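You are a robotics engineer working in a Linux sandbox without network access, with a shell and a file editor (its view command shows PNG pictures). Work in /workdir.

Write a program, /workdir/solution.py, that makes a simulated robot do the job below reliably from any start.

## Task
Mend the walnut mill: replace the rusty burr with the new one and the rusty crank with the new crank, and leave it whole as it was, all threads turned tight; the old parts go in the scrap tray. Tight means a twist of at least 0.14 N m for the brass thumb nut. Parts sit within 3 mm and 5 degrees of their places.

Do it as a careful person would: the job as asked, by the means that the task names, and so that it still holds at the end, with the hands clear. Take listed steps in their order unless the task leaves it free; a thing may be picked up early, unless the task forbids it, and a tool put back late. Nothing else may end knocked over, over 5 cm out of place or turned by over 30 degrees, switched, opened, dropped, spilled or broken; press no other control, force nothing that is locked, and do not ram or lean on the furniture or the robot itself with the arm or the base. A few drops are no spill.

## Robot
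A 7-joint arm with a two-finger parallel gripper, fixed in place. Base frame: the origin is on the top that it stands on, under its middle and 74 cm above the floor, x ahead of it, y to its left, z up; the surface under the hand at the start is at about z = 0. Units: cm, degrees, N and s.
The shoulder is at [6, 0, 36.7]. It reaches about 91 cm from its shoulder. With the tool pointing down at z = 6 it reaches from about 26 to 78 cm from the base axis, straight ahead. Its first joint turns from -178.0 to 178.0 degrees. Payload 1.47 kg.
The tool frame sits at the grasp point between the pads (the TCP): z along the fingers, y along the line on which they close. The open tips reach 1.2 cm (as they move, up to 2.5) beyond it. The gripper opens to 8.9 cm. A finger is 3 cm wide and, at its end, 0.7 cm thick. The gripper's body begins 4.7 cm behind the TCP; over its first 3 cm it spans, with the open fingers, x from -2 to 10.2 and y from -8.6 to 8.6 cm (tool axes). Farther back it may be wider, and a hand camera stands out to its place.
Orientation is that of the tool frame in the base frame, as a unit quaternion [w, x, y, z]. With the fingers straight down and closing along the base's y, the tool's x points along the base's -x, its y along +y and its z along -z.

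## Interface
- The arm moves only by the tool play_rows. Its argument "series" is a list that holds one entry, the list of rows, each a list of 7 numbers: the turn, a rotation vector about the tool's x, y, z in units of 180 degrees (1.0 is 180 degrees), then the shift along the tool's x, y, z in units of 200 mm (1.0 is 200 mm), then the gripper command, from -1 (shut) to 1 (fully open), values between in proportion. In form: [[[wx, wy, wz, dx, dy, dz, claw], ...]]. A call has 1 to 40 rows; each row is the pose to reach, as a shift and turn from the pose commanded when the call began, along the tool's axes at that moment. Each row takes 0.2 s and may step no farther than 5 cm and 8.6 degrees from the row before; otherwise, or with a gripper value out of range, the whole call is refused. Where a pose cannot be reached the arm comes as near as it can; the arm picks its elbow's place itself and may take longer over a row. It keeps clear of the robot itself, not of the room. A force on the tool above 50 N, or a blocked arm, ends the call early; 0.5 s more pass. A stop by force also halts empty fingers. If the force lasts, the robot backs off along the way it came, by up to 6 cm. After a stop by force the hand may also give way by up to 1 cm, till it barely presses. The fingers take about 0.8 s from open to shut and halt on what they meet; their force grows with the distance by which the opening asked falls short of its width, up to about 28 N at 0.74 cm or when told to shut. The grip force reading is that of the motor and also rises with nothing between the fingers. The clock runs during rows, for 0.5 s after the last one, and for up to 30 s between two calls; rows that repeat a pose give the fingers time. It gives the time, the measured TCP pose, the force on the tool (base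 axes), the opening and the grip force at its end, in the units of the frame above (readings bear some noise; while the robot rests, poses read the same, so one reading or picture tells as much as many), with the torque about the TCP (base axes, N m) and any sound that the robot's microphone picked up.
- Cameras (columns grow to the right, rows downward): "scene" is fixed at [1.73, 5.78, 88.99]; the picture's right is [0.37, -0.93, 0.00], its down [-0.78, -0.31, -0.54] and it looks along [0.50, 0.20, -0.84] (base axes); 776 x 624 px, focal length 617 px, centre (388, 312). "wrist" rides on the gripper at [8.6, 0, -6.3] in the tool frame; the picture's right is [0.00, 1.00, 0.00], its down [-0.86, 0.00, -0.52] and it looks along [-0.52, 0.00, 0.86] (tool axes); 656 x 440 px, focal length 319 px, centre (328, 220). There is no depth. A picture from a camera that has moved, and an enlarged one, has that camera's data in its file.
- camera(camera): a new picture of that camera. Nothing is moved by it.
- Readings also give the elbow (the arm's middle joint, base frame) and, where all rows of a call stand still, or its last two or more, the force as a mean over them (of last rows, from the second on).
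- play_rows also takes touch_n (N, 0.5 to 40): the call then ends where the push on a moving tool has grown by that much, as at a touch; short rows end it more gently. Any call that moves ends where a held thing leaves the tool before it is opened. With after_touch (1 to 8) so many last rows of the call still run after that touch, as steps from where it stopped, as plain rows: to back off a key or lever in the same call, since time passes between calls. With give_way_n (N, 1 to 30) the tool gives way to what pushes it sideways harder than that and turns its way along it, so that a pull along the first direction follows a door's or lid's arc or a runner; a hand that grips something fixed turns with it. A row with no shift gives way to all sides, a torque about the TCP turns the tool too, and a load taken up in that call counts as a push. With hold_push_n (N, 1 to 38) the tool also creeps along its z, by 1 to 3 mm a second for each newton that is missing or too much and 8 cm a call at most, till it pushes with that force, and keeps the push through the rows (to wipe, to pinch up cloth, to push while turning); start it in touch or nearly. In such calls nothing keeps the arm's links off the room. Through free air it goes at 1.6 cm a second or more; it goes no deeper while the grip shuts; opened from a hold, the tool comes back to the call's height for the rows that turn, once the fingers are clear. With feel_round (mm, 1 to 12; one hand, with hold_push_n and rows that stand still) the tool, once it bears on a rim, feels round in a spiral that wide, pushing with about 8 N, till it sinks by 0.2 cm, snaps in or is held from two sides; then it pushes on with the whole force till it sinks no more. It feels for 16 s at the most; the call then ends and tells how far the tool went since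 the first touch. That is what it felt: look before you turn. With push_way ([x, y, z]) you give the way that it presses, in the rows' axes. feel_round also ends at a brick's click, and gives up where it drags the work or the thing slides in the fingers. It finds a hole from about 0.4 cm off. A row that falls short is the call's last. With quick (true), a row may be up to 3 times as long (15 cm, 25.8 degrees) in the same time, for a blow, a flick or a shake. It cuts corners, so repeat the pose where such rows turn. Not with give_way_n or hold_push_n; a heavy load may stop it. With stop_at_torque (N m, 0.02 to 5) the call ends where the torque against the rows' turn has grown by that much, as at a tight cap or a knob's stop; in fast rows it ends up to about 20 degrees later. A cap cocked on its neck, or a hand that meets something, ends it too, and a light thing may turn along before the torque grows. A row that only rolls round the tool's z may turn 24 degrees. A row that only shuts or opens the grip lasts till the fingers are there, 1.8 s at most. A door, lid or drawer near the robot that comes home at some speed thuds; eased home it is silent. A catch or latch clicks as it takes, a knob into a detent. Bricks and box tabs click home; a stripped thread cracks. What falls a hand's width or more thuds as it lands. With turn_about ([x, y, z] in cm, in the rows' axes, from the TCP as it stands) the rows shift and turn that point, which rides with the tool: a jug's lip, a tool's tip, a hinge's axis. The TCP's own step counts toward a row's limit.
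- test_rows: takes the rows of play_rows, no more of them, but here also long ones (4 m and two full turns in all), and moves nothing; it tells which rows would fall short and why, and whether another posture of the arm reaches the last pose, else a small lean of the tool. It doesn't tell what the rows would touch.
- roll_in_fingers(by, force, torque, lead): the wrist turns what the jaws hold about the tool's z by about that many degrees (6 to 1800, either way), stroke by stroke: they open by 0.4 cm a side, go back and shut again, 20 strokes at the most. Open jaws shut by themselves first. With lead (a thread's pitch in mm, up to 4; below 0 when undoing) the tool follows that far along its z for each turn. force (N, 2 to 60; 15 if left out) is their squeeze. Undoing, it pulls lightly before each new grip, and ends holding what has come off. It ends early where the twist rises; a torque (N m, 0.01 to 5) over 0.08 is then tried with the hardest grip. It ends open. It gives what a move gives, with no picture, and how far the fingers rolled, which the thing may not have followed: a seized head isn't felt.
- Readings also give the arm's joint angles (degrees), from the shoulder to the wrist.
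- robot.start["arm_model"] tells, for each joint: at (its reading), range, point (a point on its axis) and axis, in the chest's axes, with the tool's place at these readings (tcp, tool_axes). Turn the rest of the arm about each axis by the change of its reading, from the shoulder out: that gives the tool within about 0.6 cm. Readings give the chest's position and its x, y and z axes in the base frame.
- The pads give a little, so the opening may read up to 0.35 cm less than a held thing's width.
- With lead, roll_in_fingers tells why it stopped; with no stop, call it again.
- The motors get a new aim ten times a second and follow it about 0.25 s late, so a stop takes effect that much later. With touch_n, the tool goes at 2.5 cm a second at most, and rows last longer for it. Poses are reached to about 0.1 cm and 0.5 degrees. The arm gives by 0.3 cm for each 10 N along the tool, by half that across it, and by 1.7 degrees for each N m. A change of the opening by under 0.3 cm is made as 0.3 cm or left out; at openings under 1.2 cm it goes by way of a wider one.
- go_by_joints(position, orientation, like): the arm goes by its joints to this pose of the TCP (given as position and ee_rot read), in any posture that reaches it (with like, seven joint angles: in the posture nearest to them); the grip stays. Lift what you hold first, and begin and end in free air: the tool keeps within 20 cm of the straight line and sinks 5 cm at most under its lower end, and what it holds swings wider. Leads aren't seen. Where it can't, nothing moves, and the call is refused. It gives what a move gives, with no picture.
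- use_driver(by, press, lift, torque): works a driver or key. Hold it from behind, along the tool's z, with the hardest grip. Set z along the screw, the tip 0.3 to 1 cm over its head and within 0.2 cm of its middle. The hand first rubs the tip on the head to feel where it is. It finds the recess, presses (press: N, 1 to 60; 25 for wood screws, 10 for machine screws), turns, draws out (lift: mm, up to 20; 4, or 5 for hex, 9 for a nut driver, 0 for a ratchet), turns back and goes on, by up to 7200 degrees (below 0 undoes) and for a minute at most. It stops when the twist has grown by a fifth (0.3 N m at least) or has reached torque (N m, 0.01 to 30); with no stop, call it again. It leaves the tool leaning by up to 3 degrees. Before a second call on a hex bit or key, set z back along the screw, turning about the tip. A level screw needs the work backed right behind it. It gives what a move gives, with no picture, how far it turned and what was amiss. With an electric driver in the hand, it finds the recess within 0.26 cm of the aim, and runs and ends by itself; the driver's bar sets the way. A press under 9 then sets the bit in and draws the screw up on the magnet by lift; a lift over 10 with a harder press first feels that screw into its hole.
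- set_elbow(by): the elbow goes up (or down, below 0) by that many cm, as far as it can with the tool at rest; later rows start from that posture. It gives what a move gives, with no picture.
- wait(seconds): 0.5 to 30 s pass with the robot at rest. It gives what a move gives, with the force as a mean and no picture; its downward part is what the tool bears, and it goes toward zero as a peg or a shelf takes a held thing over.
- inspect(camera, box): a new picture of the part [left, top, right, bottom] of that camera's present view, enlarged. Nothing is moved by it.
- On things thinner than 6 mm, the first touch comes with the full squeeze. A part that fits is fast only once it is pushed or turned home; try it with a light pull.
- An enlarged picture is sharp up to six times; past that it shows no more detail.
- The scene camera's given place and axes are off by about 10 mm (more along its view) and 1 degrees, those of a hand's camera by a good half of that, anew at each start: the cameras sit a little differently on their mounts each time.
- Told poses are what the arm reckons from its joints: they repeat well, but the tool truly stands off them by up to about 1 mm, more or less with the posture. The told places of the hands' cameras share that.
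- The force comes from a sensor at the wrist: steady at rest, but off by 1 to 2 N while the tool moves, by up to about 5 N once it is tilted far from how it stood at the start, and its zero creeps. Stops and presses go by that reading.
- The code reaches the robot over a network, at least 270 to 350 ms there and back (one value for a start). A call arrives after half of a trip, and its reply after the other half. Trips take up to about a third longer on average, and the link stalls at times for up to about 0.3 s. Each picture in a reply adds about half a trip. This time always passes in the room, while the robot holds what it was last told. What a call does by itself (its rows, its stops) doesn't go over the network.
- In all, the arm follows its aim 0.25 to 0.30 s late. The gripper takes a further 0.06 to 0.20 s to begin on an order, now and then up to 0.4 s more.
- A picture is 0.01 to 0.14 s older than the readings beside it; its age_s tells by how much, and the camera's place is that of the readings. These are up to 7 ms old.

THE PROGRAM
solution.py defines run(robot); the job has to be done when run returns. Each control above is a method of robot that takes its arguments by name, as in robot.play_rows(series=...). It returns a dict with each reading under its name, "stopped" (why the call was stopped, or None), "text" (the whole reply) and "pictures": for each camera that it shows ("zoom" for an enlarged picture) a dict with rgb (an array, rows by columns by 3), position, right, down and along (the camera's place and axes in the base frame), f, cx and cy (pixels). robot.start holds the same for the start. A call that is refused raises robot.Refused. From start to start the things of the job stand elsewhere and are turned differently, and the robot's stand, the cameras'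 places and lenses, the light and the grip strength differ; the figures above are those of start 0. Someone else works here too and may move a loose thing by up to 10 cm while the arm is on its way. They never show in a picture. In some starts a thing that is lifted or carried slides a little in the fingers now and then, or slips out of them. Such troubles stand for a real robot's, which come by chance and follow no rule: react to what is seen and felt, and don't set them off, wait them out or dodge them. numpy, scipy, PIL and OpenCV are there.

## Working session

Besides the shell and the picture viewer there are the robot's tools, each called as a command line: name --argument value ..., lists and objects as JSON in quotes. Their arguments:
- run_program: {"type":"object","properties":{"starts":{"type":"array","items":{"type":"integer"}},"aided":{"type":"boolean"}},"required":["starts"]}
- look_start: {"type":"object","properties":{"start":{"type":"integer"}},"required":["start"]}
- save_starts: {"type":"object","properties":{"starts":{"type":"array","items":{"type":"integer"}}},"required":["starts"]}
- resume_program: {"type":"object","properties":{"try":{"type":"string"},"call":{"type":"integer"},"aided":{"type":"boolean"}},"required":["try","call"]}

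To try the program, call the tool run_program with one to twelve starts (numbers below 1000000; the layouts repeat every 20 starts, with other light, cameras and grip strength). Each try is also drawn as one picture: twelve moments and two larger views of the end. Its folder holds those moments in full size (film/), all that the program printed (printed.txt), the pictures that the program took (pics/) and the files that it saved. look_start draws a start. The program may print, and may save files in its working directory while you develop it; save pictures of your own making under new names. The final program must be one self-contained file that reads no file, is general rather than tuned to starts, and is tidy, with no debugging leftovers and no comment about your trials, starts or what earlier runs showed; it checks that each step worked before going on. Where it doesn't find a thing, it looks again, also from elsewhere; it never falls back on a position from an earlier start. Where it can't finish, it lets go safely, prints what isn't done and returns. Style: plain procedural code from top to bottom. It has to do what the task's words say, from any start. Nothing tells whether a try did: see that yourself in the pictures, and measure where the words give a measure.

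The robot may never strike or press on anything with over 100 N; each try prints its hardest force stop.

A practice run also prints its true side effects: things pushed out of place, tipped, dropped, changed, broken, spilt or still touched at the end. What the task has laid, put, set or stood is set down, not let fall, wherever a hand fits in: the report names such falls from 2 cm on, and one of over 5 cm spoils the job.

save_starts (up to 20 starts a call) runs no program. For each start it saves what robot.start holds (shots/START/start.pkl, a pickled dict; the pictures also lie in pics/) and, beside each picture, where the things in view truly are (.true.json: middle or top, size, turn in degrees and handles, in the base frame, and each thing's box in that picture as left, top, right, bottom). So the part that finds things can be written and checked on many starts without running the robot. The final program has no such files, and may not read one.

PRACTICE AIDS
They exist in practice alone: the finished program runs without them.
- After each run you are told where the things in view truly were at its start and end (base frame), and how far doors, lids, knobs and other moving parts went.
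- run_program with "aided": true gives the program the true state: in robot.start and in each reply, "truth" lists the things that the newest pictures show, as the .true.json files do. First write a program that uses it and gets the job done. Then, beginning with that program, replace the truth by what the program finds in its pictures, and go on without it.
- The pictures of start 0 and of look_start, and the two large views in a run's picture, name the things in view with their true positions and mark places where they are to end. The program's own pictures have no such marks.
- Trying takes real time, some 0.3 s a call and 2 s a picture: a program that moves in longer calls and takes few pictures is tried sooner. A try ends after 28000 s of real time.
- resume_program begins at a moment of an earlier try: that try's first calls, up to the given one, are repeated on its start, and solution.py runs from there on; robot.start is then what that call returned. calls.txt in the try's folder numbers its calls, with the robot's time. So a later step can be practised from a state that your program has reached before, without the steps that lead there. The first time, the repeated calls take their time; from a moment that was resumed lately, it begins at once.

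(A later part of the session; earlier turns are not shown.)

```bash
cd /workdir; cat dev/p3.py
```

```text
# ---------------------------------------------------------------- looking and travelling

def snap(camera="wrist"):
    return view_of(S.robot.camera(camera=camera)["pictures"][camera], camera == "wrist")


def zoom(point, radius):
    """An enlarged picture from the hand camera of what lies within radius of a point."""
    p, R = pose_of(S.reply)
    eye = types.SimpleNamespace(**{**vars(S.eye), "origin": p + R @ S.eye.origin, "axes": R @ S.eye.axes})
    size = np.array(eye.image.shape[1::-1])
    half = size * np.clip(eye.f * radius / np.linalg.norm(point - eye.origin) / size[1], 1 / 12, 0.5) * 1.15
    middle = np.clip(project(eye, point), np.minimum(half, size / 2), np.maximum(size - half, size / 2))
    corners = np.clip([middle - half, middle + half], 0, size).round().astype(int)
    return view_of(S.robot.inspect(camera="wrist", box=corners.ravel().tolist())["pictures"]["zoom"])


def kind_of(name):
    return name.split()[-1]


def held_points():
    """Points on the outside of the held part, in the tool frame."""
    return S.held.offset + model_of(S.held.name)[0][::4, 0] @ S.held.turn.T if S.held else np.zeros((0, 3))


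def ease(p, R, gap, ignore=()):
    """The least of the hand's distance from other things and the arm's reach to spare."""
    margin = reach_margin(p, R)
    return margin if margin < 0 else min(1 + margin, room_at(p + hand_points(gap) @ R.T, ignore).min())


def travel(p, R):
    """Takes the hand up, across and down to a pose, as low as leaves room for it and what it holds."""
    body = np.vstack([hand_points(max(S.gap, S.reply["finger_gap"])), held_points()])
    low = held_points() @ S.R.T
    floor = 2.5 - low[:, 2].min(initial=-2.5)
    options = [(a, b) for a in [S.p[2], *np.arange(S.p[2] + 4, 48, 4)] for b in [p[2], *np.arange(p[2] + 4, 48, 4)]
               if min(a, b) >= min(floor, p[2], 30) or apart(p, S.p) < 1]
    best = None
    for a, b in sorted(options, key=lambda o: sum(o) + 0.1 * abs(o[0] - o[1])):
        poses = [(at(S.p, a), S.R)] + arc((at(S.p, a), S.R), (at(p, b), R))
        room = min(2.5 + 2 * reach_margin(*pose) for pose in poses[1:])
        if best is None or room > best[0]:
            room = min(room, room_at(np.array([q + body @ Q.T for q, Q in poses[::2] + poses[-1:]])).min())
        if best is None or room > best[0]:
            best = room, a, poses[1:]
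        if room >= 2.5:
            break
    _, a, poses = best
    rise = [(at(S.p, z), S.R) for z in np.arange(S.p[2] + 2, a + 0.1, 2)]
    top = poses[-1][0][2]
    sink = [(at(p, z), R) for z in np.arange(top - 2, p[2] - 0.1, -2)]
    play(rise + rise[-1:] + poses + poses[-1:] * bool(sink) + sink)
    if S.reply["stopped"]:
        raise Trouble("the arm met something on its way")


def go(p, R):
    """Travels to a pose, keeping the elbow up and the upper arm untwisted."""
    for _ in range(4):
        raise_elbow()
        if abs(S.reply["joint angles"][2]) > 50 or abs(S.reply["joint angles"][4]) > 130:
            if abs(S.reply["joint angles"][1]) > 7:
                travel(S.lookout, spin(UP, S.azimuth - bearing(S.p - SHOULDER)) @ S.R)
            else:
                move(S.p + 4 * UP, step=2)
            unfold(S.p, S.R)
        travel(p, R)
        q, Q = pose_of(S.reply)
        if np.linalg.norm(q - p) < 0.6 and np.degrees(Rotation.from_matrix(Q.T @ R).magnitude()) < 3:
            return raise_elbow()
    raise Trouble("the arm did not get where it was sent")


def survey(centre, azimuth):
    """Pictures from six places high above the bench."""
    views = []
    for out, across, pitch in [(-8, 0, 22), (-8, 16, 22), (12, 16, 34), (12, 0, 34), (12, -16, 34), (-8, -16, 22)]:
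        swing(centre + out * way(azimuth) + across * way(azimuth + 90), hand(azimuth, pitch))
        views.append(snap())
    return views


def look_until(what, find, views):
    """The best that a finder finds in the views; while it finds nothing, surveys from other places are added."""
    for aside in (25, -25):
        if not find(views):
            move(at(S.p, S.lookout[2]))
            views += survey(SHOULDER + spin(UP, aside) @ (S.lookout - SHOULDER), S.azimuth + aside)
    for best in find(views):
        return best
    raise Trouble(f"the {what} is nowhere to be seen")


def on_bench(found, least):
    """Those finds that are good enough and lie on open bench."""
    return [f for f in found if f[0] > least and room_at(at(f[1], 1.5)[None], ignore=list(S.places))[0] > 0]


def search(name, views, centre, span):
    """Where a loose part might be in the views, best first."""
    centre = at(centre, HEIGHT[kind_of(name)])
    if name == "nut":
        return on_bench(find_nut(views, centre, span), 0.4)
    if name == "new burr":
        return [f for f in on_bench(find_burr(views, centre, span), 0.45) if apart(f[1], S.mill) > 7]
    return on_bench(find_crank(views, centre - 0.3 * UP, span), 0.35)


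def look_closely(name):
    """Measures a loose part where it is believed to be; tells whether it is there."""
    p, yaw = S.places[name]
    if name == "nut":
        found, share = fit_nut(zoom(p, 3.2), p)
    elif name == "new burr":
        found, yaw, share = fit_burr(zoom(p, 2.6), p)
    else:
        found, yaw, share = fit_crank([zoom(p + 2.5 * way(yaw), 5.5)], p, yaw)
    note("look", name, found, yaw, share)
    if share > 0.7:
        S.places[name] = at(found, p[2]), yaw
    return share > 0.7


def find_again(name):
    """Looks round from here for a part that is not where it was."""
    p = S.places[name][0]
    found = search(name, [snap()], p, 16)
    if not found:
        raise Lost(name, p, "is not where it was")
    S.places[name] = at(found[0][1], p[2]), found[0][2]


# ---------------------------------------------------------------- handling parts

def grip_pose(name, grip, place=None):
    """The hand's pose for a grip, given as the spot on the part, the hand's yaw on it and its pitch."""
    p, yaw = place or S.places[name]
    spot, turn, pitch = grip
    along, depth, back = {"nut": (0, 1.0, 2.0), "shaft": (0, 1.7, 1.7), "hub sides": (0, 0.35, 1.95),
                          "hub ends": (0, 0, 2.03), "knob": (KNOB, -1.9, 1.3)}[spot]
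    R = hand(turn + (yaw if "crank" in name else 0), pitch)
    return p + along * way(yaw) - depth * UP - back * R[:, 2], R


OPENING = {"nut": 4.2, "shaft": 3.6, "hub sides": 4.0, "hub ends": 3.6, "knob": 3.8}
WIDTH = {"nut": 2.9, "shaft": 2.15, "hub sides": 2.8, "hub ends": 2.8, "knob": 2.35}


def grip_worth(name, grip, ignore=()):
    p, R = grip_pose(name, grip)
    room = ease(p, R, OPENING[grip[0]], (name, *ignore))
    return min(room, 2.5) - 0.02 * abs(grip[2]) - 0.002 * abs(polar(p, R)[3])


def all_round(spot, pitches):
    return [(spot, turn, pitch) for turn in range(0, 360, 15) for pitch in pitches]


def touch(z, force=3, step=0.15):
    """Goes down slowly, at most to z; tells whether something stopped it."""
    return bool(move(at(S.p, z), step=step, touch_n=force)["stopped"])


def take_hold(name, p, Q, width):
    """Shuts the fingers on a part whose pose and width are known; tells whether they have it."""
    opening, aimed = S.gap, S.R.T @ (p - S.p)
    gap = fingers(0, hold=2)
    if abs(gap - width) > 0.3:
        fingers(opening)
        return False
    q, R = pose_of(S.reply)
    offset = R.T @ (p - q)
    offset[1] = aimed[1]
    S.held = types.SimpleNamespace(name=name, width=gap, opening=opening, offset=offset, turn=R.T @ Q)
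    S.places.pop(name, None)
    S.origin[name] = p
    return True


def let_go():
    held, S.held = S.held, None
    fingers(held.opening, hold=1)


def held_pose():
    p, R = pose_of(S.reply)
    return p + R @ S.held.offset, R @ S.held.turn


def carrying(p, Q):
    """The hand's pose that gives the held part this pose."""
    R = Q @ S.held.turn.T
    return p - R @ S.held.offset, R


def held_face():
    """The edges on the held part's top face, as the hand camera sees them now."""
    view = zoom(held_pose()[0], 2.4)
    view.origin, view.axes, side = S.eye.origin, S.eye.axes, np.array([0, 1, 0])
    x, y = np.mgrid[-2:2:0.025, -2:2:0.025][..., None]
    face = sample(view.image, project(view, S.held.offset + x * np.cross(S.held.turn[:, 2], side) + y * side))
    return np.minimum(np.linalg.norm([ndimage.gaussian_gradient_magnitude(face[..., c], 1.5) for c in range(3)], axis=0), 0.12)


def has_slid():
    """Tells whether the held part has moved in the fingers since it was gripped."""
    rim = 36 if "crank" in S.held.name else 50
    scores = cv2.matchTemplate(held_face(), S.held.face[rim:-rim, rim:-rim], cv2.TM_CCOEFF_NORMED)
    shift = (np.array(np.unravel_index(scores.argmax(), scores.shape)) - rim) * 0.025
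    note("slid", S.held.name, shift, float(scores.max()))
    return abs(shift[0]) > 0.17


def pick_up(name, grips):
    """Picks a loose part off the bench with the best of the grips; False where none of them fits."""
    for _ in range(5):
        grip = max(grips, key=lambda g: grip_worth(name, g))
        note("grip", name, grip, grip_worth(name, grip))
        if grip_worth(name, grip) < 0.3:
            return False
        S.gap = OPENING[grip[0]]
        planned, R = grip_pose(name, grip)
        go(planned + 13 * UP, R)
        if not look_closely(name):
            find_again(name)
            continue
        p, R = grip_pose(name, grip)
        move(p + 3.5 * UP, R, step=2.5)
        if not look_closely(name) or apart(grip_pose(name, grip)[0], p) > 0.5:
            move(S.p + 10 * UP)
            continue
        p, R = grip_pose(name, grip)
        move(p + 3.0 * UP, R)
        if grip[0] == "hub ends":
            down = touch(p[2] - 0.5, force=2, step=0.12) and abs(S.p[2] - p[2]) < 0.35
            move(at(p, S.reply["position"][2] + 0.08))
        else:
            down = not touch(p[2], force=4, step=0.3)
        top, yaw = S.places[name]
        if down and take_hold(name, top, spin(UP, bearing(R[:, 0]) if name == "nut" else yaw), WIDTH[grip[0]]):
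            S.held.face = held_face()
            move(S.p + 2 * UP, step=0.5)
            return True
        move(S.p + 10 * UP, step=2)
    raise Lost(name, S.places[name][0], "could not be picked up")


def set_down(top, Q):
    """Lowers the held part until it rests in this pose, and lets go."""
    name = S.held.name
    p, R = carrying(top, Q)
    if apart(p, S.p) > 0.5 or S.p[2] < p[2] + 2:
        go(p + 4 * UP, R)
    move(p + 1.8 * UP, R, step=2)
    if not touch(p[2] - 1.0):
        raise Trouble(f"the {name} met nothing to rest on")
    move(at(S.p, S.reply["position"][2] + 0.05))
    S.places[name] = at(held_pose()[0], top[2]), bearing(Q[:, 0])
    let_go()
    move(S.p + 5 * UP, step=1.5)


def free_spot(grips=(), up=UP):
    """A pose on open bench near the mill for the held part, with up on top, where one of the grips can take it again."""
    name, level, options = S.held.name, Rotation.align_vectors([UP], [up])[0].as_matrix(), []
    height = -(np.vstack(solids_of(name)) @ up).min()
    for radius, angle, yaw in itertools.product((14, 18, 23), range(0, 360, 20), range(0, 360, 30)):
        top, Q = at(S.mill + radius * way(angle), height), spin(UP, yaw) @ level
        p, R = carrying(top, Q)
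        if reach_margin(p, R) > 1.5 and 24 < apart(top, SHOULDER) < 62 and not in_tray(top, -3):
            room = room_at(p + held_points() @ R.T).min()
            awkward = 0.002 * abs(polar(p, R)[3]) + 0.1 * abs(apart(top, SHOULDER) - 45) * (up[2] < 0.9)
            options.append((min(room, 7) / 2 - 0.03 * apart(p, S.p) - awkward, top, yaw, Q))
    best = None
    for score, top, yaw, Q in sorted(options, key=lambda o: -o[0])[:80]:
        again = max([ease(*grip_pose(name, g, (top, yaw)), OPENING[g[0]]) for g in grips], default=3)
        room = min(ease(*carrying(top, Q), S.held.opening), again, 3)
        if room > 1 and (best is None or score + room > best[0]):
            best = score + room, top, Q
    if best is None:
        raise Trouble(f"no free spot for the {name}")
    return best[1:]


def in_tray(p, margin):
    middle, yaw = S.places["tray"]
    x, y, _ = (p - middle) @ spin(UP, yaw)
    return abs(x) < 9.2 - margin and abs(y) < 6.7 - margin


def tray_spots(name):
    """Places and yaws for a part inside the tray, each with the room that it leaves for the burr."""
    middle, tray_yaw = S.places["tray"]
    grid = np.array([[x, y, 0] for x in np.arange(-6, 6.1, 1) for y in np.arange(-3.6, 3.7, 0.9)])
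    tops = at(middle, 0.4 + HEIGHT[kind_of(name)]) + grid @ spin(UP, tray_yaw).T
    room = room_at(tops * [1, 1, 0] + UP, [name]) - 2.2
    if "burr" in name:
        return [(top, yaw, min(r, 2.5)) for top, r in zip(tops, room) if r > 0.5 for yaw in range(0, 360, 15)]
    reach = np.array([reach_margin(at(top, 9), hand(bearing(top - SHOULDER), 24)) for top in tops])
    spots = []
    for top, yaw in itertools.product(tops[::2], tray_yaw + np.arange(0, 360, 15)):
        if in_tray(top, 2.7) and in_tray(top + KNOB * way(yaw), 2.2):
            posts = [(*(top + r * way(yaw))[:2], 1.9 - 0.07 * r, 9) for r in np.linspace(0, KNOB, 5)]
            left = np.minimum.reduce([room, reach + 0.5, post_distance(tops, posts) - 2.2]).max()
            spots.append((top, yaw, 3 * min(left, 1.0) + 0.5 * min(left, 2.5) - 2))
    return spots


def best_in_tray(name, offset, turn, opening):
    """The easiest of the tray's spots for a part held this way."""
    options, tips = [], np.array([[x, y * (opening / 2 + 0.9), 2.4] for x in (-1.5, 1.5) for y in (-1, 1)])
    for top, yaw, score in tray_spots(name):
        R = spin(UP, yaw) @ turn.T
        p = top - R @ offset
        if all(in_tray(tip, 0.7) or tip[2] > 4 for tip in p + tips @ R.T) and reach_margin(p, R) > 0:
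            options.append((score + min(reach_margin(p, R), 2) - 0.002 * abs(polar(p, R)[3]), top, yaw, p, R))
    options = sorted(options, key=lambda o: -o[0])[:40]
    return max([(score + 3 * min(ease(p, R, opening, [name]) - 1, 0.3), top, yaw)
                for score, top, yaw, p, R in options], key=lambda o: o[0], default=(-99, None, None))


def check_tray():
    """Looks whether the tray still stands where it did, and follows it if not."""
    middle, yaw = S.places["tray"]
    view = snap()
    x, y = np.meshgrid(*[np.arange(-25, 25, 0.5)] * 2)
    pixels = project(view, at(middle, 2) + np.stack([x, y, 0 * x], -1) @ spin(UP, yaw).T)
    red, wood = sample(stuff(view, "red"), pixels), sample(stuff(view, "wood"), pixels)
    misplaced = red[~box(x, y, 22, 17)].sum() + wood[box(x, y, 16.5, 11.5)].sum()
    note("tray", misplaced / 4, red.sum() / 4)
    if misplaced < 30 and red.sum() > 150:
        return True
    go(S.lookout, hand(S.azimuth, 31))
    _, found, new_yaw = look_until("scrap tray", lambda views: find_tray(views, middle, 25), survey(S.lookout, S.azimuth))
    turn = wrap(new_yaw - yaw, 180)
    for name, (p, own_yaw) in [place for place in S.places.items() if in_tray(place[1][0], 0)]:
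        S.places[name] = found + spin(UP, turn) @ (p - middle), own_yaw + turn
< truncated lines 342-354 >
...(UP, yaw))
    raise Trouble(f"found no room in the tray for the {S.held.name}")


def take_for_scrap(name, grips, sag=0):
    """Takes an old part off the spindle or the bench with a grip that also reaches into the tray."""
    top, yaw = S.places[name]
    on_mill = top[2] > 12

    def frame(grip):
        return spin(UP, yaw if "crank" in name else grip[1]) @ spin([0, 1, 0], sag)

    def worth(grip):
        p, R = grip_pose(name, grip)
        here = grip_worth(name, grip, ["mill"] * int(on_mill))
        return -99 if here < 0.3 else here + best_in_tray(name, R.T @ (top - p), R.T @ frame(grip), OPENING[grip[0]])[0]

    grip = max(grips, key=worth)
    note("grip", name, grip, worth(grip))
    if worth(grip) < -90:
        raise Trouble(f"no grip takes the {name} to the tray")
    p, R = grip_pose(name, grip)
    S.gap = OPENING[grip[0]]
    go(p + 6 * UP, R)
    move(p + 2.5 * UP, step=2)
    if touch(p[2], force=4, step=0.3) or not take_hold(name, top, frame(grip), WIDTH[grip[0]]):
        raise Lost(name, top, "could not be gripped")
    move(at(S.p, p[2] + 1.5), step=0.3)
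    if on_mill:
        move(at(S.p, p[2] + SPINDLE_TOP + 1.5 - (top[2] - HEIGHT[kind_of(name)])), step=1.0)


def lower_onto(axis, yaw, rim, seat, step):
    """Lowers the held part over the spindle, from the rim down onto its seat; tells whether it got there.

    Where it meets the rim, it is tried a step aside.
    """
    height, deep = HEIGHT[kind_of(S.held.name)], rim - seat > 2
    for x, y in [(0, 0), (1, 0), (-1, 0), (2, 0), (-2, 0), (0, 1), (0, -1), (1.5, 1), (-1.5, -1), (1.5, -1), (-1.5, 1)]:
        offset = step * spin(UP, bearing(S.R[:, 0])) @ [x, y, 0]
        p, R = carrying(at(axis, rim + height) + offset, spin(UP, yaw))
        move(p + 0.35 * UP, R, step=0.5, hold=1)
        if has_slid():
            break
        stopped = touch(p[2] - 0.7, step=0.1)
        if not stopped and deep:
            stopped = touch(p[2] - (rim - seat) + 0.8, force=8, step=0.4)
        if not stopped:
            touch(p[2] - (rim - seat) - 0.6, force=6 if deep else 3, step=0.12)
        under = held_pose()[0][2] - height
        note("lowered", offset, under - seat, S.reply["force"])
        if under < seat + (1.2 if deep else 0.3):
            return True
        move(at(S.p, max(S.p[2], p[2]) + 0.5), step=0.5)
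    move(S.p + 1.5 * UP, step=0.5)
    return False


# ---------------------------------------------------------------- the nut

def stroke(angle, per_row=24, hold=0, **options):
    """Turns the hand about the spindle, following the thread while it holds the nut."""
    n = int(abs(angle) / per_row) + 1
    rise = PITCH * angle / 360 * (S.gap == 0)
    poses = [(S.p + rise * k / n * UP, spin(S.R[:, 2], -angle * k / n) @ S.R) for k in range(1, n + 1)]
    return play(poses + poses[-1:] * hold, **options)


def on_thread():
    """Pulls lightly at the nut and tells whether the thread holds it."""
    z = S.p[2]
    before = move(hold=2)["mean force"][2]
    after = move(at(S.p, z + 0.35), step=0.12, hold=3)["mean force"][2]
    note("pull", before, after)
    if after - before < -1.5 or after < S.weightless - 2.5:
        move(at(S.p, z))
        return True
    return False


def remove_nut():
    S.gap = OPENING["nut"]
    go(at(S.mill, 21), hand(bearing(S.mill - SHOULDER) - 145))
    move(at(S.mill, NUT_TOP + 3.2))
    if touch(NUT_TOP + 1.0, force=4, step=0.3):
        raise Trouble("the fingers do not get round the nut")
    S.weightless = move(hold=3)["mean force"][2]
    for count in range(14):
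        if not take_hold("nut", at(S.mill, S.p[2] - 1.0), spin(UP, bearing(S.R[:, 0])), WIDTH["nut"]):
            raise Trouble("could not take hold of the nut")
        stroke(290)
        if count >= 3 and not on_thread():
            move(S.p + 2 * UP, step=0.5)
            return set_down(*free_spot(all_round("nut", [0])[::3]))
        let_go()
        stroke(-290)
    raise Trouble("the nut does not come off")


def start_nut():
    """Brings the nut onto the spindle and gives it a first turn; tells whether the thread has taken it."""
    Q = spin(UP, bearing(S.mill - SHOULDER) + 145)
    p, R = carrying(at(S.mill, SPINDLE_TOP + HEIGHT["nut"]), Q)
    go(p + 2 * UP, R)
    S.weightless = move(hold=3)["mean force"][2]
    move(p + 0.6 * UP, R, step=0.5, hold=1)
    if not has_slid() and touch(p[2] - 0.7, step=0.1):
        note("nut touches", S.p - p, S.reply["force"])
        move(at(S.p, S.reply["position"][2] - 0.08))
        stroke(-290, 12)
        if on_thread():
            return True
    move(S.p + 2 * UP, step=0.5)
    return False


def tighten():
    """Turns the nut down, stroke by stroke, until it bears the twist at rest."""
    top = at(S.mill, SPINDLE_TOP + HEIGHT["nut"] - 0.1)
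    for _ in range(16):
        let_go()
        move(at(S.mill, top[2] + 1.0), hand(bearing(S.R[:, 0])))
        stroke(145 - wrap(bearing(S.R[:, 0]) - bearing(S.mill - SHOULDER)))
        idle = move(hold=2)["moment"][2]
        if not take_hold("nut", top, np.eye(3), WIDTH["nut"]):
            raise Trouble("could not take hold of the nut")
        if stroke(-260, 12, stop_at_torque=0.12)["stopped"]:
            twists = []
            while len(twists) < 32 and max(twists, default=0) < TWIST + 0.08:
                twists.append(stroke(-1.3, hold=1)["moment"][2] - idle)
            note("twist", np.array(twists), top[2])
            if np.mean(twists[-3:]) > TWIST or twists[-1] > TWIST + 0.08:
                return top[2]
        else:
            top[2] -= PITCH * 260 / 360
    raise Trouble("the nut does not get tight")


def fit_the_nut():
    grips = all_round("nut", [0])
    if S.setbacks:
        crank_yaw(SAG)
    for _ in range(5):
        if not pick_up("nut", grips):
            raise Lost("nut", S.places["nut"][0], "lies where the hand cannot get at it")
        if start_nut():
            break
        set_down(*free_spot(grips))
    else:
        raise Trouble("the nut does not take the thread")
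    height = tighten()
    let_go()
    move(S.p + 5 * UP, step=1.5)
    if height > NUT_TOP + 0.35:
        raise Trouble("the nut binds before it is down on the crank")


# ---------------------------------------------------------------- the steps

def look_round():
    """Finds the mill, the tray and the new parts, and maps the free room."""
    scene = view_of(S.robot.start["pictures"]["scene"], on_hand=False)
    aim = scene.origin + scene.axes[:, 2] * (12 - scene.origin[2]) / scene.axes[2, 2]
    S.azimuth = bearing(aim - SHOULDER)
    S.lookout = at(SHOULDER + np.clip(apart(aim, SHOULDER), 36, 44) * way(S.azimuth), 45)
    move(at(S.p, S.lookout[2]))
    move(S.lookout)
    unfold(S.lookout, hand(S.azimuth, 31))
    views = survey(S.lookout, S.azimuth)
    S.first_survey = list(views)
    measure_wood(views)
    _, guess, _ = look_until("mill", lambda views: find_nut_on_mill(views, S.lookout), views)
    outward, close = bearing(guess - SHOULDER), []
    swing(at(guess, 38), hand(outward))
    for z, turn, aside in [(32, 0, 0), (32, 0, 10), (32, 0, -10), (32, 120, 0), (22, 120, 0), (22, 0, 0), (22, -120, 0), (32, -120, 0)]:
        swing(at(guess, z) + aside * way(outward + 90), hand(outward + turn))
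        close.append(zoom(guess, 3.0 if z < 25 else 4.2))
        if z > 25 and not aside:
            views.append(snap())
    S.mill = calibrate(close, guess)
    if S.mill is None:
        raise Trouble("the nut on the mill cannot be made out")
    S.yaw, _ = crank_direction(views[6:] + close, S.mill)
    _, middle, yaw = look_until("scrap tray", lambda views: find_tray(views, S.mill, 50), views)
    S.places = {"mill": (S.mill, S.yaw), "tray": (middle, yaw)}
    known = [(*S.mill[:2], 9, 1)] + [(*(middle + a * way(yaw))[:2], 9, 1) for a in (-4, 0, 4)]
    map_room(views, known)
    for name in ("new burr", "new crank"):
        _, p, yaw = look_until(name, lambda views: search(name, views, S.mill, 50), views)
        S.places[name] = at(p, HEIGHT[kind_of(name)]), yaw
    map_room(views, known + posts_of("new crank"))
    S.places["rusty crank"] = at(S.mill, SHOULDER_TOP + 1.25), S.yaw
    note("survey", S.mount, S.places)


def look_at_crank(height):
    """An enlarged picture of the crank on the mill, from above."""
    go(at(S.mill, height), hand(S.yaw + 180 * (abs(wrap(S.yaw - bearing(S.mill - SHOULDER))) > 90)))
    return zoom(at(S.mill + 3 * way(S.yaw), SHOULDER_TOP + 1), 6)


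def remove_crank():
    top, _ = S.places["rusty crank"]
    if top[2] > 12:
        yaw, share = crank_direction([look_at_crank(27)], S.mill - 0.5 * UP)
        note("old crank", yaw, share)
        if share < 0.4:
            raise Lost("rusty crank", top, "is not to be seen on the mill")
        S.places["rusty crank"] = top + 0.1 * way(yaw), yaw
        take_for_scrap("rusty crank", [("hub sides", turn, pitch) for turn in (0, 180) for pitch in (0, 10, -10, 20, -20, 30)], SAG)
    else:
        take_for_scrap("rusty crank", [("knob", turn, pitch) for turn in range(0, 360, 45) for pitch in (0, 15, 30)])
    scrap()


def remove_burr():
    top, _ = S.places.setdefault("rusty burr", (at(S.mill, BURR_TOP), 0))
    turns = bearing(top - SHOULDER) + np.array([0] if top[2] > 12 else [0, 70, -70, 140, -140])
    take_for_scrap("rusty burr", [("shaft", turn, pitch) for turn in turns for pitch in (0, 12, -12, 24, -20)])
    scrap()


def measure_square():
    """The middle and the yaw of the square on the seated burr, seen from two sides."""
    seated, views = at(S.mill, BURR_TOP), []
    for turn in (-70, 70):
        yaw = bearing(S.mill - SHOULDER) + turn
        go(at(S.mill - 4 * way(yaw), 20), hand(yaw))
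        views.append(zoom(seated, 2.2))
    edges = np.vstack([circle(1.1, -0.9), square(1.4, 0)])
    p, R, share = fit_edges(views, edges, seated, spin(UP, square_yaw(views, seated)), [0.2, 0.2, 0.3, 0, 0, 0], (0.15, 0.08, 0.05))
    note("burr seated", p - seated, wrap(bearing(R[:, 0]) - S.yaw, 90), share)
    if share < 0.45 or abs(p[2] - BURR_TOP) > 0.3:
        raise Lost("new burr", seated, "is not to be seen on its seat")
    return p, S.yaw + wrap(bearing(R[:, 0]) - S.yaw, 90)


def fit_the_burr():
    grips, seated = all_round("shaft", [0, 10, -10, 20, -20]), at(S.mill, BURR_TOP)
    for _ in range(5):
        if not pick_up("new burr", grips):
            raise Lost("new burr", S.places["new burr"][0], "stands where the hand cannot get at it")
        yaw = min(S.yaw + 1.5 + np.arange(0, 360, 90), key=lambda y: abs(polar(*carrying(seated, spin(UP, y)))[3]))
        go(*carrying(at(S.mill, SPINDLE_TOP + HEIGHT["burr"] + 1.5), spin(UP, yaw)))
        if lower_onto(S.mill, yaw, SPINDLE_TOP, BURR_TOP - HEIGHT["burr"], 0.15):
            break
        set_down(*free_spot(grips[::15]))
    else:
        raise Trouble("the new burr does not go down the spindle")
    for last in (False, False, True):
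        move(at(S.p, S.reply["position"][2] + 0.05))
        let_go()
        move(at(S.p, 20), step=1.5)
        S.square = measure_square()
        error = S.square[1] - S.yaw - 1.5
        if abs(error) < 2.1 or last:
            break
        p, R = grip_pose("new burr", ("shaft", bearing(S.R[:, 0]), 0), (seated, 0))
        move(at(p, 20), R)
        if touch(p[2], force=4, step=0.3) or not take_hold("new burr", seated, np.eye(3), WIDTH["shaft"]):
            raise Trouble("could not take hold of the new burr to turn it")
        stroke(-error, 6)


def hang_crank(yaw):
    """Lets go of the seated crank so that it rests on the hopper's rim and bears against the square."""
    pivot = at(held_pose()[0] + 1.1 * way(yaw), SHOULDER_TOP)
    offset, turn = S.held.offset, S.held.turn

    def hanging(tilt, out, up):
        Q = spin(UP, yaw) @ spin([0, 1, 0], tilt)
        R = Q @ turn.T
        return pivot + Q @ [out - 1.1, 0, 1.1] + up * UP - R @ offset, R

    play([hanging(0, 0, 0), hanging(4, 0, 0)] + [hanging(SAG, -0.1, 0)] * 4)
    let_go()
    for _ in range(3):
        # One finger presses on the arm and draws it outwards as the hand opens; the other never rubs the hub.
        move(*hanging(SAG, -0.1, -0.3), step=0.1, hold=1, gap=OPENING["hub ends"])
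        play([hanging(SAG, -0.1, -0.4)] * 4, gap=4.8)
        move(S.p + 0.7 * UP, step=0.05, hold=2)
        hub, Q = at(S.square[0], SHOULDER_TOP + 1.3), spin(UP, yaw) @ spin([0, 1, 0], SAG)
        p, R, share = fit_edges([zoom(hub + 2.5 * way(yaw), 5)], crank_edges(), hub, Q, [0.3, 0.3, 0.3, 3, 5, 5])
        note("crank hangs", p - hub, Rotation.from_matrix(R).as_euler("ZYX", degrees=True), share)
        if R[2, 0] > -np.sin(np.radians(SAG + 2)):
            break
    move(S.p + 4 * UP, step=0.5)
    S.places["new crank"] = hub, yaw


def fit_the_crank():
    ends = [("hub ends", turn, 0) for turn in (90, -90)]
    middle, yaw = S.square
    for _ in range(6):
        if pick_up("new crank", ends):
            go(*carrying(at(middle, SPINDLE_TOP + 1.1 + 1.5), spin(UP, yaw)))
            if lower_onto(middle, yaw, BURR_TOP, SHOULDER_TOP, 0.12):
                return hang_crank(yaw)
            move(S.p + 1.5 * UP, step=0.5)
        elif not pick_up("new crank", all_round("knob", [0, 10, -10, 20, -20])):
            raise Lost("new crank", S.places["new crank"][0], "lies where the hand cannot get at it")
        set_down(*free_spot(ends))
    raise Trouble("the new crank does not go onto the burr's square")


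def crank_yaw(sag):
    """The yaw of the new crank on the mill, where it hangs down by sag."""
    view, hub = look_at_crank(25), at(S.mill, SHOULDER_TOP + 1.1 + 0.02 * sag)
    poses = [(hub, spin(UP, yaw) @ spin([0, 1, 0], sag)) for yaw in S.yaw + np.arange(-30, 30.1, 1)]
    best = poses[contrast([view], crank_edges(hole=False), poses, 0.08).argmax()]
    _, R, share = fit_edges([view], crank_edges(hole=False), *best, [0, 0.05, 0, 0, 0, 3], (0.12, 0.07))
    note("crank yaw", wrap(bearing(R[:, 0]) - S.yaw), share)
    if share < 0.4:
        raise Lost("new crank", hub, "is not to be seen on the mill")
    return S.yaw + wrap(bearing(R[:, 0]) - S.yaw)


def set_crank_straight():
    """Tightening drags the crank round; turns it back by its knob to where the old one pointed."""
    hub = at(S.mill, SHOULDER_TOP + 1.1)
    for _ in range(4):
        yaw = crank_yaw(0)
        if abs(yaw - S.yaw) < 1.8:
            return
        S.places["new crank"] = hub, yaw
        grip = max(all_round("knob", [0, 15, -15, 30]), key=lambda g: grip_worth("new crank", g))
        p, R = grip_pose("new crank", grip)
        S.gap = OPENING["knob"]
        go(p + 5 * UP, R)
        if touch(p[2], force=4, step=0.3) or not take_hold("new crank", hub, spin(UP, yaw), WIDTH["knob"]):
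            raise Trouble("could not take hold of the new crank's knob")
        move(*grip_pose("new crank", grip, (hub, S.yaw)), step=0.2, hold=2)
        let_go()
        move(S.p + 5 * UP, step=1.5)
    raise Trouble("the new crank does not keep its angle")
```

```bash
cd /workdir; cat dev/p4.py dev/p5.py
```

```text
# ---------------------------------------------------------------- seeing fallen parts

def turned(x, *rings):
    return np.vstack([circle(radius, z, 14)[:, :3] for radius, z in rings]) + [x, 0, 0]


def block(xs, width, zs):
    return np.array(list(itertools.product(xs, (-width / 2, width / 2), zs)), float)


def solids_of(name):
    """The convex pieces of a part, in its own frame; the last one is its hole."""
    if name == "nut":
        return [turned(0, (1.5, 0), (1.5, -1.3)), turned(0, (1.0, -1.2), (1.0, -1.9)), turned(0, (0.43, 0), (0.43, -1.9))]
    if "burr" in name:
        return [turned(0, (1.1, -0.9), (1.1, -5.4)), turned(0, (1.2, -5.3), (2.2, -8.7)),
                block((-0.7, 0.7), 1.4, (0, -1)), turned(0, (0.47, 0), (0.47, -8.7))]
    return [block((-1.4, 1.4), 2.8, (0, -1.1)), block((1.3, 9.1), 1.6, (-0.5, -1.1)),
            turned(KNOB, (0.6, -0.6), (1.17, 1.0), (1.17, 2.6), (0.7, 3.4)), block((-0.79, 0.79), 1.58, (0, -1.1))]


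@functools.lru_cache
def model_of(name):
    """Points on a part's edges, with the edge's run and both faces' normals, and points on its faces."""
    hulls, edges, faces = [spatial.ConvexHull(s) for s in solids_of(name)], [], []
    rng = np.random.default_rng(0)
    for hull in hulls:
        for i, corners in enumerate(hull.points[hull.simplices]):
            normal = hull.equations[i, :3]
            area = np.linalg.norm(np.cross(corners[1] - corners[0], corners[2] - corners[0])) / 2
            faces += [(rng.dirichlet([1, 1, 1]) @ corners, normal) for _ in range(int(area * 2.5 + rng.random()))]
            for k, j in enumerate(hull.neighbors[i]):
                a, b = np.delete(corners, k, axis=0)
                count = int(np.linalg.norm(b - a) / 0.8) + 1
                if j > i and normal @ hull.equations[j, :3] < 0.999:
                    edges += [(a + (b - a) * (t + 0.5) / count, (b - a) / count, normal, hull.equations[j, :3]) for t in range(count)]
    edges, faces = np.array(edges, np.float32), np.array(faces, np.float32)

    def outside(points):
        return np.all([(points @ h.equations[:, :3].T + h.equations[:, 3]).max(1) > -0.02 for h in hulls[:-1]], axis=0)

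    metal = (faces[:, 0, 2] < 0.01) & (np.hypot(*faces[:, 0, :2].T) > 0.5)
    return edges[outside(edges[:, 0])], faces[outside(faces[:, 0]) & metal]


def material_of(name):
    return {"nut": "brass", "new": "steel", "rusty": "rust"}[name.split()[0]]


def clues(view, name, point, blur):
    """A shrunk view, with its match to the part's material and the strength of its edges in eight directions."""
    fine = 26 if name == "nut" else 13
    scale = fine * np.linalg.norm(point - view.origin) / view.f
    small = types.SimpleNamespace(**{**vars(view), "f": view.f * scale, "centre": (view.centre + 0.5) * scale - 0.5})
    small.image = cv2.resize(view.image, None, fx=scale, fy=scale, interpolation=cv2.INTER_AREA)
    dx, dy = (ndimage.gaussian_filter(small.image, (0.7, 0.7, 0), order) for order in ((0, 1, 0), (1, 0, 0)))
    slopes = [ramp(np.linalg.norm(dx * s - dy * c, axis=2), 0.02, 0.14) for c, s, _ in map(way, np.arange(8) * 22.5)]
    small.slopes = ndimage.gaussian_filter(slopes - 0.7 * np.roll(slopes, 4, axis=0), (0, blur, blur))
    small.colour = ndimage.gaussian_filter(stuff(small, material_of(name)), blur)
    return small


def likeness(views, name, p, Q):
    """How well the part's colour and edges fit the views at each of many poses, and what share of its edges is seen."""
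    model = model_of(name)
    edges, faces = (np.einsum("nij,mkj->knmi", Q.astype(np.float32), m, optimize=True) for m in model)
    on_edges, on_faces = edges[0] + p[:, None], faces[0] + p[:, None]
    colour = area = sharp = length = 0
    for v in views:
        sight = p - v.origin
        sight = (sight / np.linalg.norm(sight, axis=1, keepdims=True))[:, None]
        shown = np.maximum(-(faces[1] * sight).sum(2), 0)
        if material_of(name) == "steel":
            # Steel is pale only where it does not mirror the bench.
            shown = shown * ramp(sight[..., 2] + 2 * shown * faces[1, ..., 2], -0.1, 0.3)
        colour, area = colour + (shown * sample(v.colour, project(v, on_faces))).sum(1), area + shown.sum(1)
        one, other = (edges[2] * sight).sum(2) < 0, (edges[3] * sight).sum(2) < 0
        pixels, run = project(v, on_edges), edges[1] @ v.axes[:, :2]
        shown = ((one != other) | one & ((model[0][:, 2] * model[0][:, 3]).sum(1) < 0.5)) * np.linalg.norm(run, axis=2)
        sector = np.round(np.arctan2(run[..., 1], run[..., 0]) * 8 / np.pi).astype(int) % 8
        x, y = np.moveaxis(np.clip(pixels + 0.5, 0, np.array(v.colour.shape[::-1]) - 1).astype(int), -1, 0)
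        sharp, length = sharp + (shown * v.slopes[sector, y, x]).sum(1), length + shown.sum(1)
    lowest = on_edges[..., 2].min(1)
    afloat = 4 * np.maximum(-lowest, 0) + 2 * np.clip(lowest, 0, 1)
    return (0.28 * (colour - 0.4 * area) + sharp - 0.1 * length) / len(views) - afloat, sharp / length * (colour > 0.25 * area)


def fit_fallen(views, name, point):
    """The pose of a part that lies anyhow near a point, and the share of its edges that is seen."""
    model, rng = model_of(name), np.random.default_rng(0)
    spots = point + np.moveaxis(np.mgrid[-5:5:0.3, -5:5:0.3, -5:5:0.3], 0, -1).reshape(-1, 3)
    levels = [[clues(v, name, point, blur) for v in views] for blur in (3.6, 1.5, 0.5)]
    seen = np.sort([sample(v.colour, project(v, spots)) for v in levels[1]], axis=0)
    weight = (seen[:2].mean(0) ** 3 + 1e-6) * (spots[:, 2] > 0) * np.exp(-((spots - point) ** 2).sum(1) / 12)
    count = 4000
    tilt = rng.choice([0, 0, 0, 90, 90, 90, 100, 170, 180, 45, 135], count) + rng.normal(0, 6, count)
    Q = Rotation.from_euler("ZX", np.c_[rng.uniform(0, 360, count), tilt * rng.choice([-1, 1], count)], degrees=True).as_matrix()
    anchor = model[1][rng.integers(len(model[1]), size=count), 0]
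    p = spots[rng.choice(len(spots), count, p=weight / weight.sum())] - np.einsum("nij,nj->ni", Q, anchor)
    middle = model[1][:, 0].mean(0)
    score = np.concatenate([likeness(levels[0], name, p[i:i + 500], Q[i:i + 500])[0] for i in range(0, count, 500)])
    for level, keep, shift, turn, rounds in [(0, 60, 0.6, 14, 5), (1, 24, 0.25, 8, 8), (2, 8, 0.1, 3, 10), (2, 2, 0.04, 1.5, 10)]:
        best = np.argsort(-score)[:keep]
        p, Q = p[best], Q[best]
        for _ in range(rounds):
            size = np.tile(np.linspace(0, 1.3, 14), keep)[:, None]
            p, Q = np.repeat(p + Q @ middle, 14, axis=0), np.repeat(Q, 14, axis=0)
            Q = Rotation.from_rotvec(rng.normal(0, turn, p.shape) * size, degrees=True).as_matrix() @ Q
            p = p + rng.normal(0, shift, p.shape) * size - Q @ middle
            score, share = likeness(levels[level], name, p, Q)
            best = score.reshape(keep, 14).argmax(1) + 14 * np.arange(keep)
            p, Q, score, share = p[best], Q[best], score[best], share[best]
    return p[score.argmax()], Q[score.argmax()], float(share[score.argmax()])


def fresh_spots(name, views):
    """Where on the bench the part's material has turned up since the first survey, best first."""
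    cells = at(S.mill, 0) + np.moveaxis(np.mgrid[-52:52:0.5, -52:52:0.5, 1:10:1.25], 0, -1)
    kind, fresh = material_of(name), []
    known = [[(*S.mill[:2], 5.5, 12.7), (*S.mill[:2], 1.5, NUT_TOP)]]
    known += [posts_of(other) for other in S.places if other not in ("mill", "tray", name) and material_of(other) == kind]
    for now, before in zip(views, S.first_survey):
        seen = stuff(now, kind)
        for posts in known:
            outline = np.vstack([circle(r + 0.5, z, 12)[:, :3] + [x, y, 0] for x, y, r, top in posts for z in (top, max(top - 6, 0))])
            cv2.fillConvexPoly(seen, cv2.convexHull(project(now, outline).astype(np.int32)), 0)
        change = sample(seen, project(now, cells)) - sample(ndimage.maximum_filter(stuff(before, kind), 5), project(before, cells))
        fresh.append(ndimage.gaussian_filter(np.maximum(change, 0), (2, 2, 0)))
    fresh = np.sort(fresh, axis=0)
    score, found = (fresh[-2] + fresh[:-2].sum(0) / 2) * (1 - 0.01 * cells[..., 2]), []
    while score.max() > 0.15 and len(found) < 3:
        found.append(cells[np.unravel_index(score.argmax(), score.shape)])
        score[np.linalg.norm((cells - found[-1])[..., :2], axis=-1) < 9] = 0
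    return found


# ---------------------------------------------------------------- getting fallen parts back

def views_round(point, radius):
    """Enlarged pictures of a point from four well-spread directions with a clear line of sight."""
    options = []
    for turn, pitch, distance in itertools.product(range(-150, 151, 30), (0, 15, -12, 35, 50), (25, 32)):
        R = hand(bearing(point - SHOULDER) + turn, pitch)
        sight = R @ S.eye.axes[:, 2]
        p = point - distance * sight - R @ S.eye.origin
        if ease(p, R, 8.9) > 2.5:
            clear = min(room_at(point - np.arange(5, distance, 2)[:, None] * sight).min(), 4)
            options.append((0.1 * clear - 0.01 * distance - 0.001 * abs(pitch) - 2 * max(0, sight[2] + 0.82), turn, sight, p, R))
    chosen, views = [], []
    for _ in range(4 * bool(options)):
        chosen.append(max(options, key=lambda o: o[0] + min([np.linalg.norm(o[2] - c[2]) for c in chosen] + [0.7])))
    for _, _, _, p, R in sorted(chosen, key=lambda o: o[1]):
        go(p, R)
        views.append(zoom(point, radius))
    return views


def locate(name, expected, sure):
    """The full pose of a part that is expected near a point; unless that is sure, the whole bench is searched first."""
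    best = None, None, 0.33
    for near_only in [True] * sure + [False, False]:
        spots = [expected]
        if not near_only:
            go(S.lookout, hand(S.azimuth, 31))
            spots = fresh_spots(name, survey(S.lookout, S.azimuth)) + [S.origin.get(name, expected), at(S.mill, 12)]
            spots = sorted(spots, key=lambda spot: apart(spot, expected) + 6 * (spot is spots[-1]))
        for spot in spots:
            views = views_round(spot, {"nut": 5, "burr": 7.5, "crank": 9}[kind_of(name)])
            if views:
                found = fit_fallen(views, name, spot)
                note("fallen", name, spot, found[0], "tilt %.0f" % np.degrees(np.arccos(found[1][2, 2])), found[2])
                best = max(best, found, key=lambda f: f[2])
            if best[2] > 0.4:
                break
        if best[0] is not None:
            return best[:2]
    raise Trouble(f"the {name} is nowhere to be seen")


def pinches_of(name):
    """Lines inside a part that the pads may close on: both ends, the width, and the closing axis unless it is round."""
    if name == "nut":
        return [((0, 0, -0.1), (0, 0, -1.2), 2.9, None), ((-0.6, 0, -0.95), (0.6, 0, -0.95), 1.9, (0, 0, 1))]
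    if "burr" in name:
        return [((0, 0, -1.1), (0, 0, -5.1), 2.15, None)]
    return [((KNOB, 0, 1.0), (KNOB, 0, 2.6), 2.35, None), ((-1.2, 0, -0.55), (1.2, 0, -0.55), 2.8, (0, 1, 0)),
            ((2, 0, -0.8), (6.5, 0, -0.8), 1.6, (0, 1, 0)), ((0, -1.2, -0.55), (0, 1.2, -0.55), 1.1, (0, 0, 1))]


def clear_of_bench(heights, ups, gap):
    """The room to spare under the finger tips and the body, for TCP heights and the upward directions in the tool frame."""
    tips = block((-1.5, 1.5), gap + 1.6, (2.5,))
    body = hand_points(gap)
    body = body[spatial.ConvexHull(body).vertices]
    return heights + np.minimum((ups @ tips.T).min(1) - 0.12, (ups @ body[body[:, 2] < -2].T).min(1) - 0.45)


def grips_on(name, p, Q):
    """Ways to pinch a part where it lies and lay it down again, the most upright first.

    Each is its merit, the hand's pose, the part's width there, and the direction in the part's frame that ends up on top.
    """
    rng, points, count, found = np.random.default_rng(0), model_of(name)[0][:, 0], 200000, []
    for a, b, width, axis in pinches_of(name):
        y = np.outer(rng.choice([-1, 1], count), axis) if axis else rng.normal(size=(count, 3)) * [1, 1, 0]
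        y = unit(y)
        z = unit(np.cross(y, rng.normal(size=(count, 3))))
        G, line = np.stack([np.cross(y, z), y, z], -1), np.linspace(a, b, 12)
        t = line[rng.integers(12, size=count)] - np.einsum("nij,nj->ni", G, rng.uniform([-1.3, 0, 1], [1.3, 0, 2.3], (count, 3)))
        room = clear_of_bench(p[2] + t @ Q[2], Q[2] @ G, width + 1.2)
        G, t, room = (v[(room > 0) & (z @ Q[2] < -0.45)][:12000] for v in (G, t, room))
        x, y, z = np.einsum("nji,nmj->inm", G, line - t[:, None])
        contact = ((abs(x) < 1.4) & (abs(z - 1) < 1.3)).mean(1) * np.linalg.norm(line[-1] - line[0])
        x, y, z = np.einsum("nji,nmj->inm", G, points - t[:, None])
        outer = width / 2 + 0.8 + np.interp(z, [-4.4, -2.5, 0, 1.3], [6, 2.5, 2.0, 0.9])
        in_the_way = ((abs(x) < 1.75) & (abs(y) > width / 2 + 0.2) & (abs(y) < outer) & (z < 2.75) | (z < -3.8)).any(1)
        sideways = -G[:, :, 2] * ([0, 1, 0] if "crank" in name else [1, 1, 0])
        for tilt in {"nut": (0, 15, 90, 180), "burr": (0, 98), "crank": (0, 12, 90, 130)}[kind_of(name)]:
            ups = np.cos(np.radians(tilt)) * UP + np.sin(np.radians(tilt)) * unit(sideways)
            in_tool = np.einsum("nj,nji->ni", ups, G)
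            spare = np.minimum(room, clear_of_bench((t * ups).sum(1) - (ups @ points.T).min(1), in_tool, width + 1.2))
            leans = 2 + G[:, :, 2] @ Q[2] + in_tool[:, 2]
            merit = np.minimum(contact, 1.5) + 3 * np.minimum(spare, 0.25) - 0.5 * leans - tilt / 25
            good = np.flatnonzero((spare > 0) & (contact > 0.35) & ~in_the_way & (in_tool[:, 2] < -0.25))
            found += [(merit[i], p + Q @ t[i], Q @ G[i], width, ups[i]) for i in good[::len(good) // 1500 + 1]]
    return sorted(found, key=lambda grip: -grip[0])


def room_by_mill(points):
    """As room_at, but the hopper is hollow."""
    radii = np.arange(0, 5.4, 0.1)
    tops = np.interp(radii, [0, 1.1, 1.2, 2.5, 5.0, 5.1], [SPINDLE_TOP, BURR_TOP, 8.4, 8.4, 10.5, 12.6])
    out = np.linalg.norm(points[:, :2] - S.mill[:2], axis=1)
    to_mill = np.hypot(out[:, None] - radii, np.maximum(points[:, 2:] - tops, 0)).min(1)
    return np.minimum.reduce([to_mill, post_distance(points, posts_of("mill")[2:]), room_at(points, ["mill"])])


def best_grip_on(name, p, Q):
    """The best of the grips that the arm can reach with room for the hand."""
    best = -9, None
    for merit, tcp, R, width, up in grips_on(name, p, Q):
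        if merit < best[0]:
            break
        margin = min(reach_margin(tcp, R), reach_margin(tcp - 4 * R[:, 2] + 4 * UP, R))
        tips = np.vstack([block((x,), width + y, (2.5, 1.5)) for x in np.linspace(-1.5, 1.5, 5) for y in (1.2, 2.7)])
        if margin > 0.5 and room_by_mill(tcp + tips @ R.T).min() > 0.08:
            body = hand_points(width + 1.2)
            body = np.vstack([body[body[:, 2] < 0.1], tips - [0, 0, 3], body - [0, 0, 4]])
            room = min(room_by_mill(tcp + tips @ R.T).min(), room_by_mill(tcp + body @ R.T).min() - 0.3)
            merit -= 2 * max(0.6 - room, 0) + 0.15 * max(4 - margin, 0)
            if room > 0.08 and merit > best[0]:
                best = merit, (tcp, R, width, up)
    if best[1] is None:
        raise Trouble(f"the {name} lies where the hand cannot get at it")
    note("any grip", best[0], best[1][0], polar(*best[1][:2]), *best[1][2:])
    return best[1]


def shift(name, p, Q):
    """Takes a part as it lies and sets it on open bench, as near upright as the hand can turn it; tells where."""
    tcp, R, width, up = best_grip_on(name, p, Q)
    S.gap = width + 1.2
    go(tcp - 4 * R[:, 2] + 4 * UP, R)
    move(tcp - 4 * R[:, 2], step=1.5)
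    move(tcp, step=0.2, touch_n=3)
    points = model_of(name)[0][:, 0]
    if np.linalg.norm(S.p - tcp) > 0.4 or not take_hold(name, p, Q, width):
        move(S.p - 4 * R[:, 2], step=1)
        move(S.p + 4 * UP, step=2)
        return p + Q @ points.mean(0)
    placed = p + points @ Q.T
    nearest = np.linalg.norm(placed[:, :2] - S.mill[:2], axis=1).min()
    if placed[:, 2].min() > 4:
        move(S.p + (SPINDLE_TOP + 1.5 - placed[:, 2].min()) * UP, step=0.4)
    else:
        move(S.p + 2 * UP, step=0.4)
        move(S.p + max(6.5 - nearest, 0) * way(bearing(placed.mean(0) - S.mill)), step=0.5)
        move(at(S.p, max(S.p[2], 12)), step=1.5)
    top, Q = free_spot(up=up)
    set_down(top, Q)
    return top + Q @ points.mean(0)


def recover(name, expected):
    """Finds a part that got away and has it stand on open bench, or lie in the tray if it is scrap."""
    points, sure = model_of(name)[0][:, 0], False
    S.done.discard(name)
    for _ in range(8):
        S.places.pop(name, None)
        fingers(max(S.gap, S.reply["finger_gap"] + 1.4))
        move(S.p + 4 * UP, step=1.5)
        S.gap = 8.9
        p, Q = locate(name, expected, sure)
        placed = p + points @ Q.T
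        expected, sure = placed.mean(0), True
        if name == "nut":
            S.done.add("nut off")
            if Q[2, 2] > 0.96 and apart(p, S.mill) < 0.5 and p[2] > SPINDLE_TOP:
                return S.done.discard("nut off")
        if "rusty" in name and placed[:, 2].min() < 1 and all(in_tray(q, 0.2) for q in placed):
            S.places[name], S.tumbled[name] = (p, 0), placed[::4] - p
            return S.done.add(name)
        if Q[2, 2] > 0.997 and placed[:, 2].min() < 0.2 and room_at(placed).min() > 1.5 and 24 < apart(p, SHOULDER) < 66:
            S.places[name] = at(p, HEIGHT[kind_of(name)]), bearing(Q[:, 0])
            return
        over_it = [other for other, (q, _) in S.places.items() if "crank" in other and q[2] > 12]
        if over_it and apart(expected, S.mill) < 5.5 and expected[2] > 7:
            recover(over_it[0], S.places[over_it[0]][0])
            continue
        try:
            expected = shift(name, p, Q)
        except Lost as lost:
            expected, sure = lost.place, False
    raise Trouble(f"could not get the {name} back")


# ---------------------------------------------------------------- the job

STEPS = {"nut off": remove_nut, "rusty crank": remove_crank, "rusty burr": remove_burr, "new burr": fit_the_burr,
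         "new crank": fit_the_crank, "nut": fit_the_nut, "crank straight": set_crank_straight}


def begin(robot):
    S.robot, S.reply, S.held, S.gap, S.mount = robot, robot.start, None, 8.9, np.zeros(6)
    S.places, S.origin, S.tumbled, S.done, S.setbacks = {}, {}, {}, set(), 0
    S.p, S.R = pose_of(robot.start)
    S.eye = view_of(robot.start["pictures"]["wrist"])
    S.eye.origin, S.eye.axes = S.R.T @ (S.eye.origin - S.p), S.R.T @ S.eye.axes


def mend():
    """Takes the first open step until none is left, getting back any part that is lost on the way."""
    while len(S.done) < len(STEPS):
        step = next(step for step in STEPS if step not in S.done)
        note("STEP", step)
        try:
            STEPS[step]()
            S.done.add(step)
        except Lost as lost:
            S.setbacks += 1
            note("LOST", lost)
            if S.setbacks > 6:
                raise
            recover(lost.name, lost.place)


def run(robot):
    begin(robot)
    try:
        look_round()
        mend()
        move(S.p + 8 * UP)
        note("DONE")
    except (Trouble, robot.Refused) as trouble:
        print("Not done:", trouble)
        snap()
        snap("scene")
```

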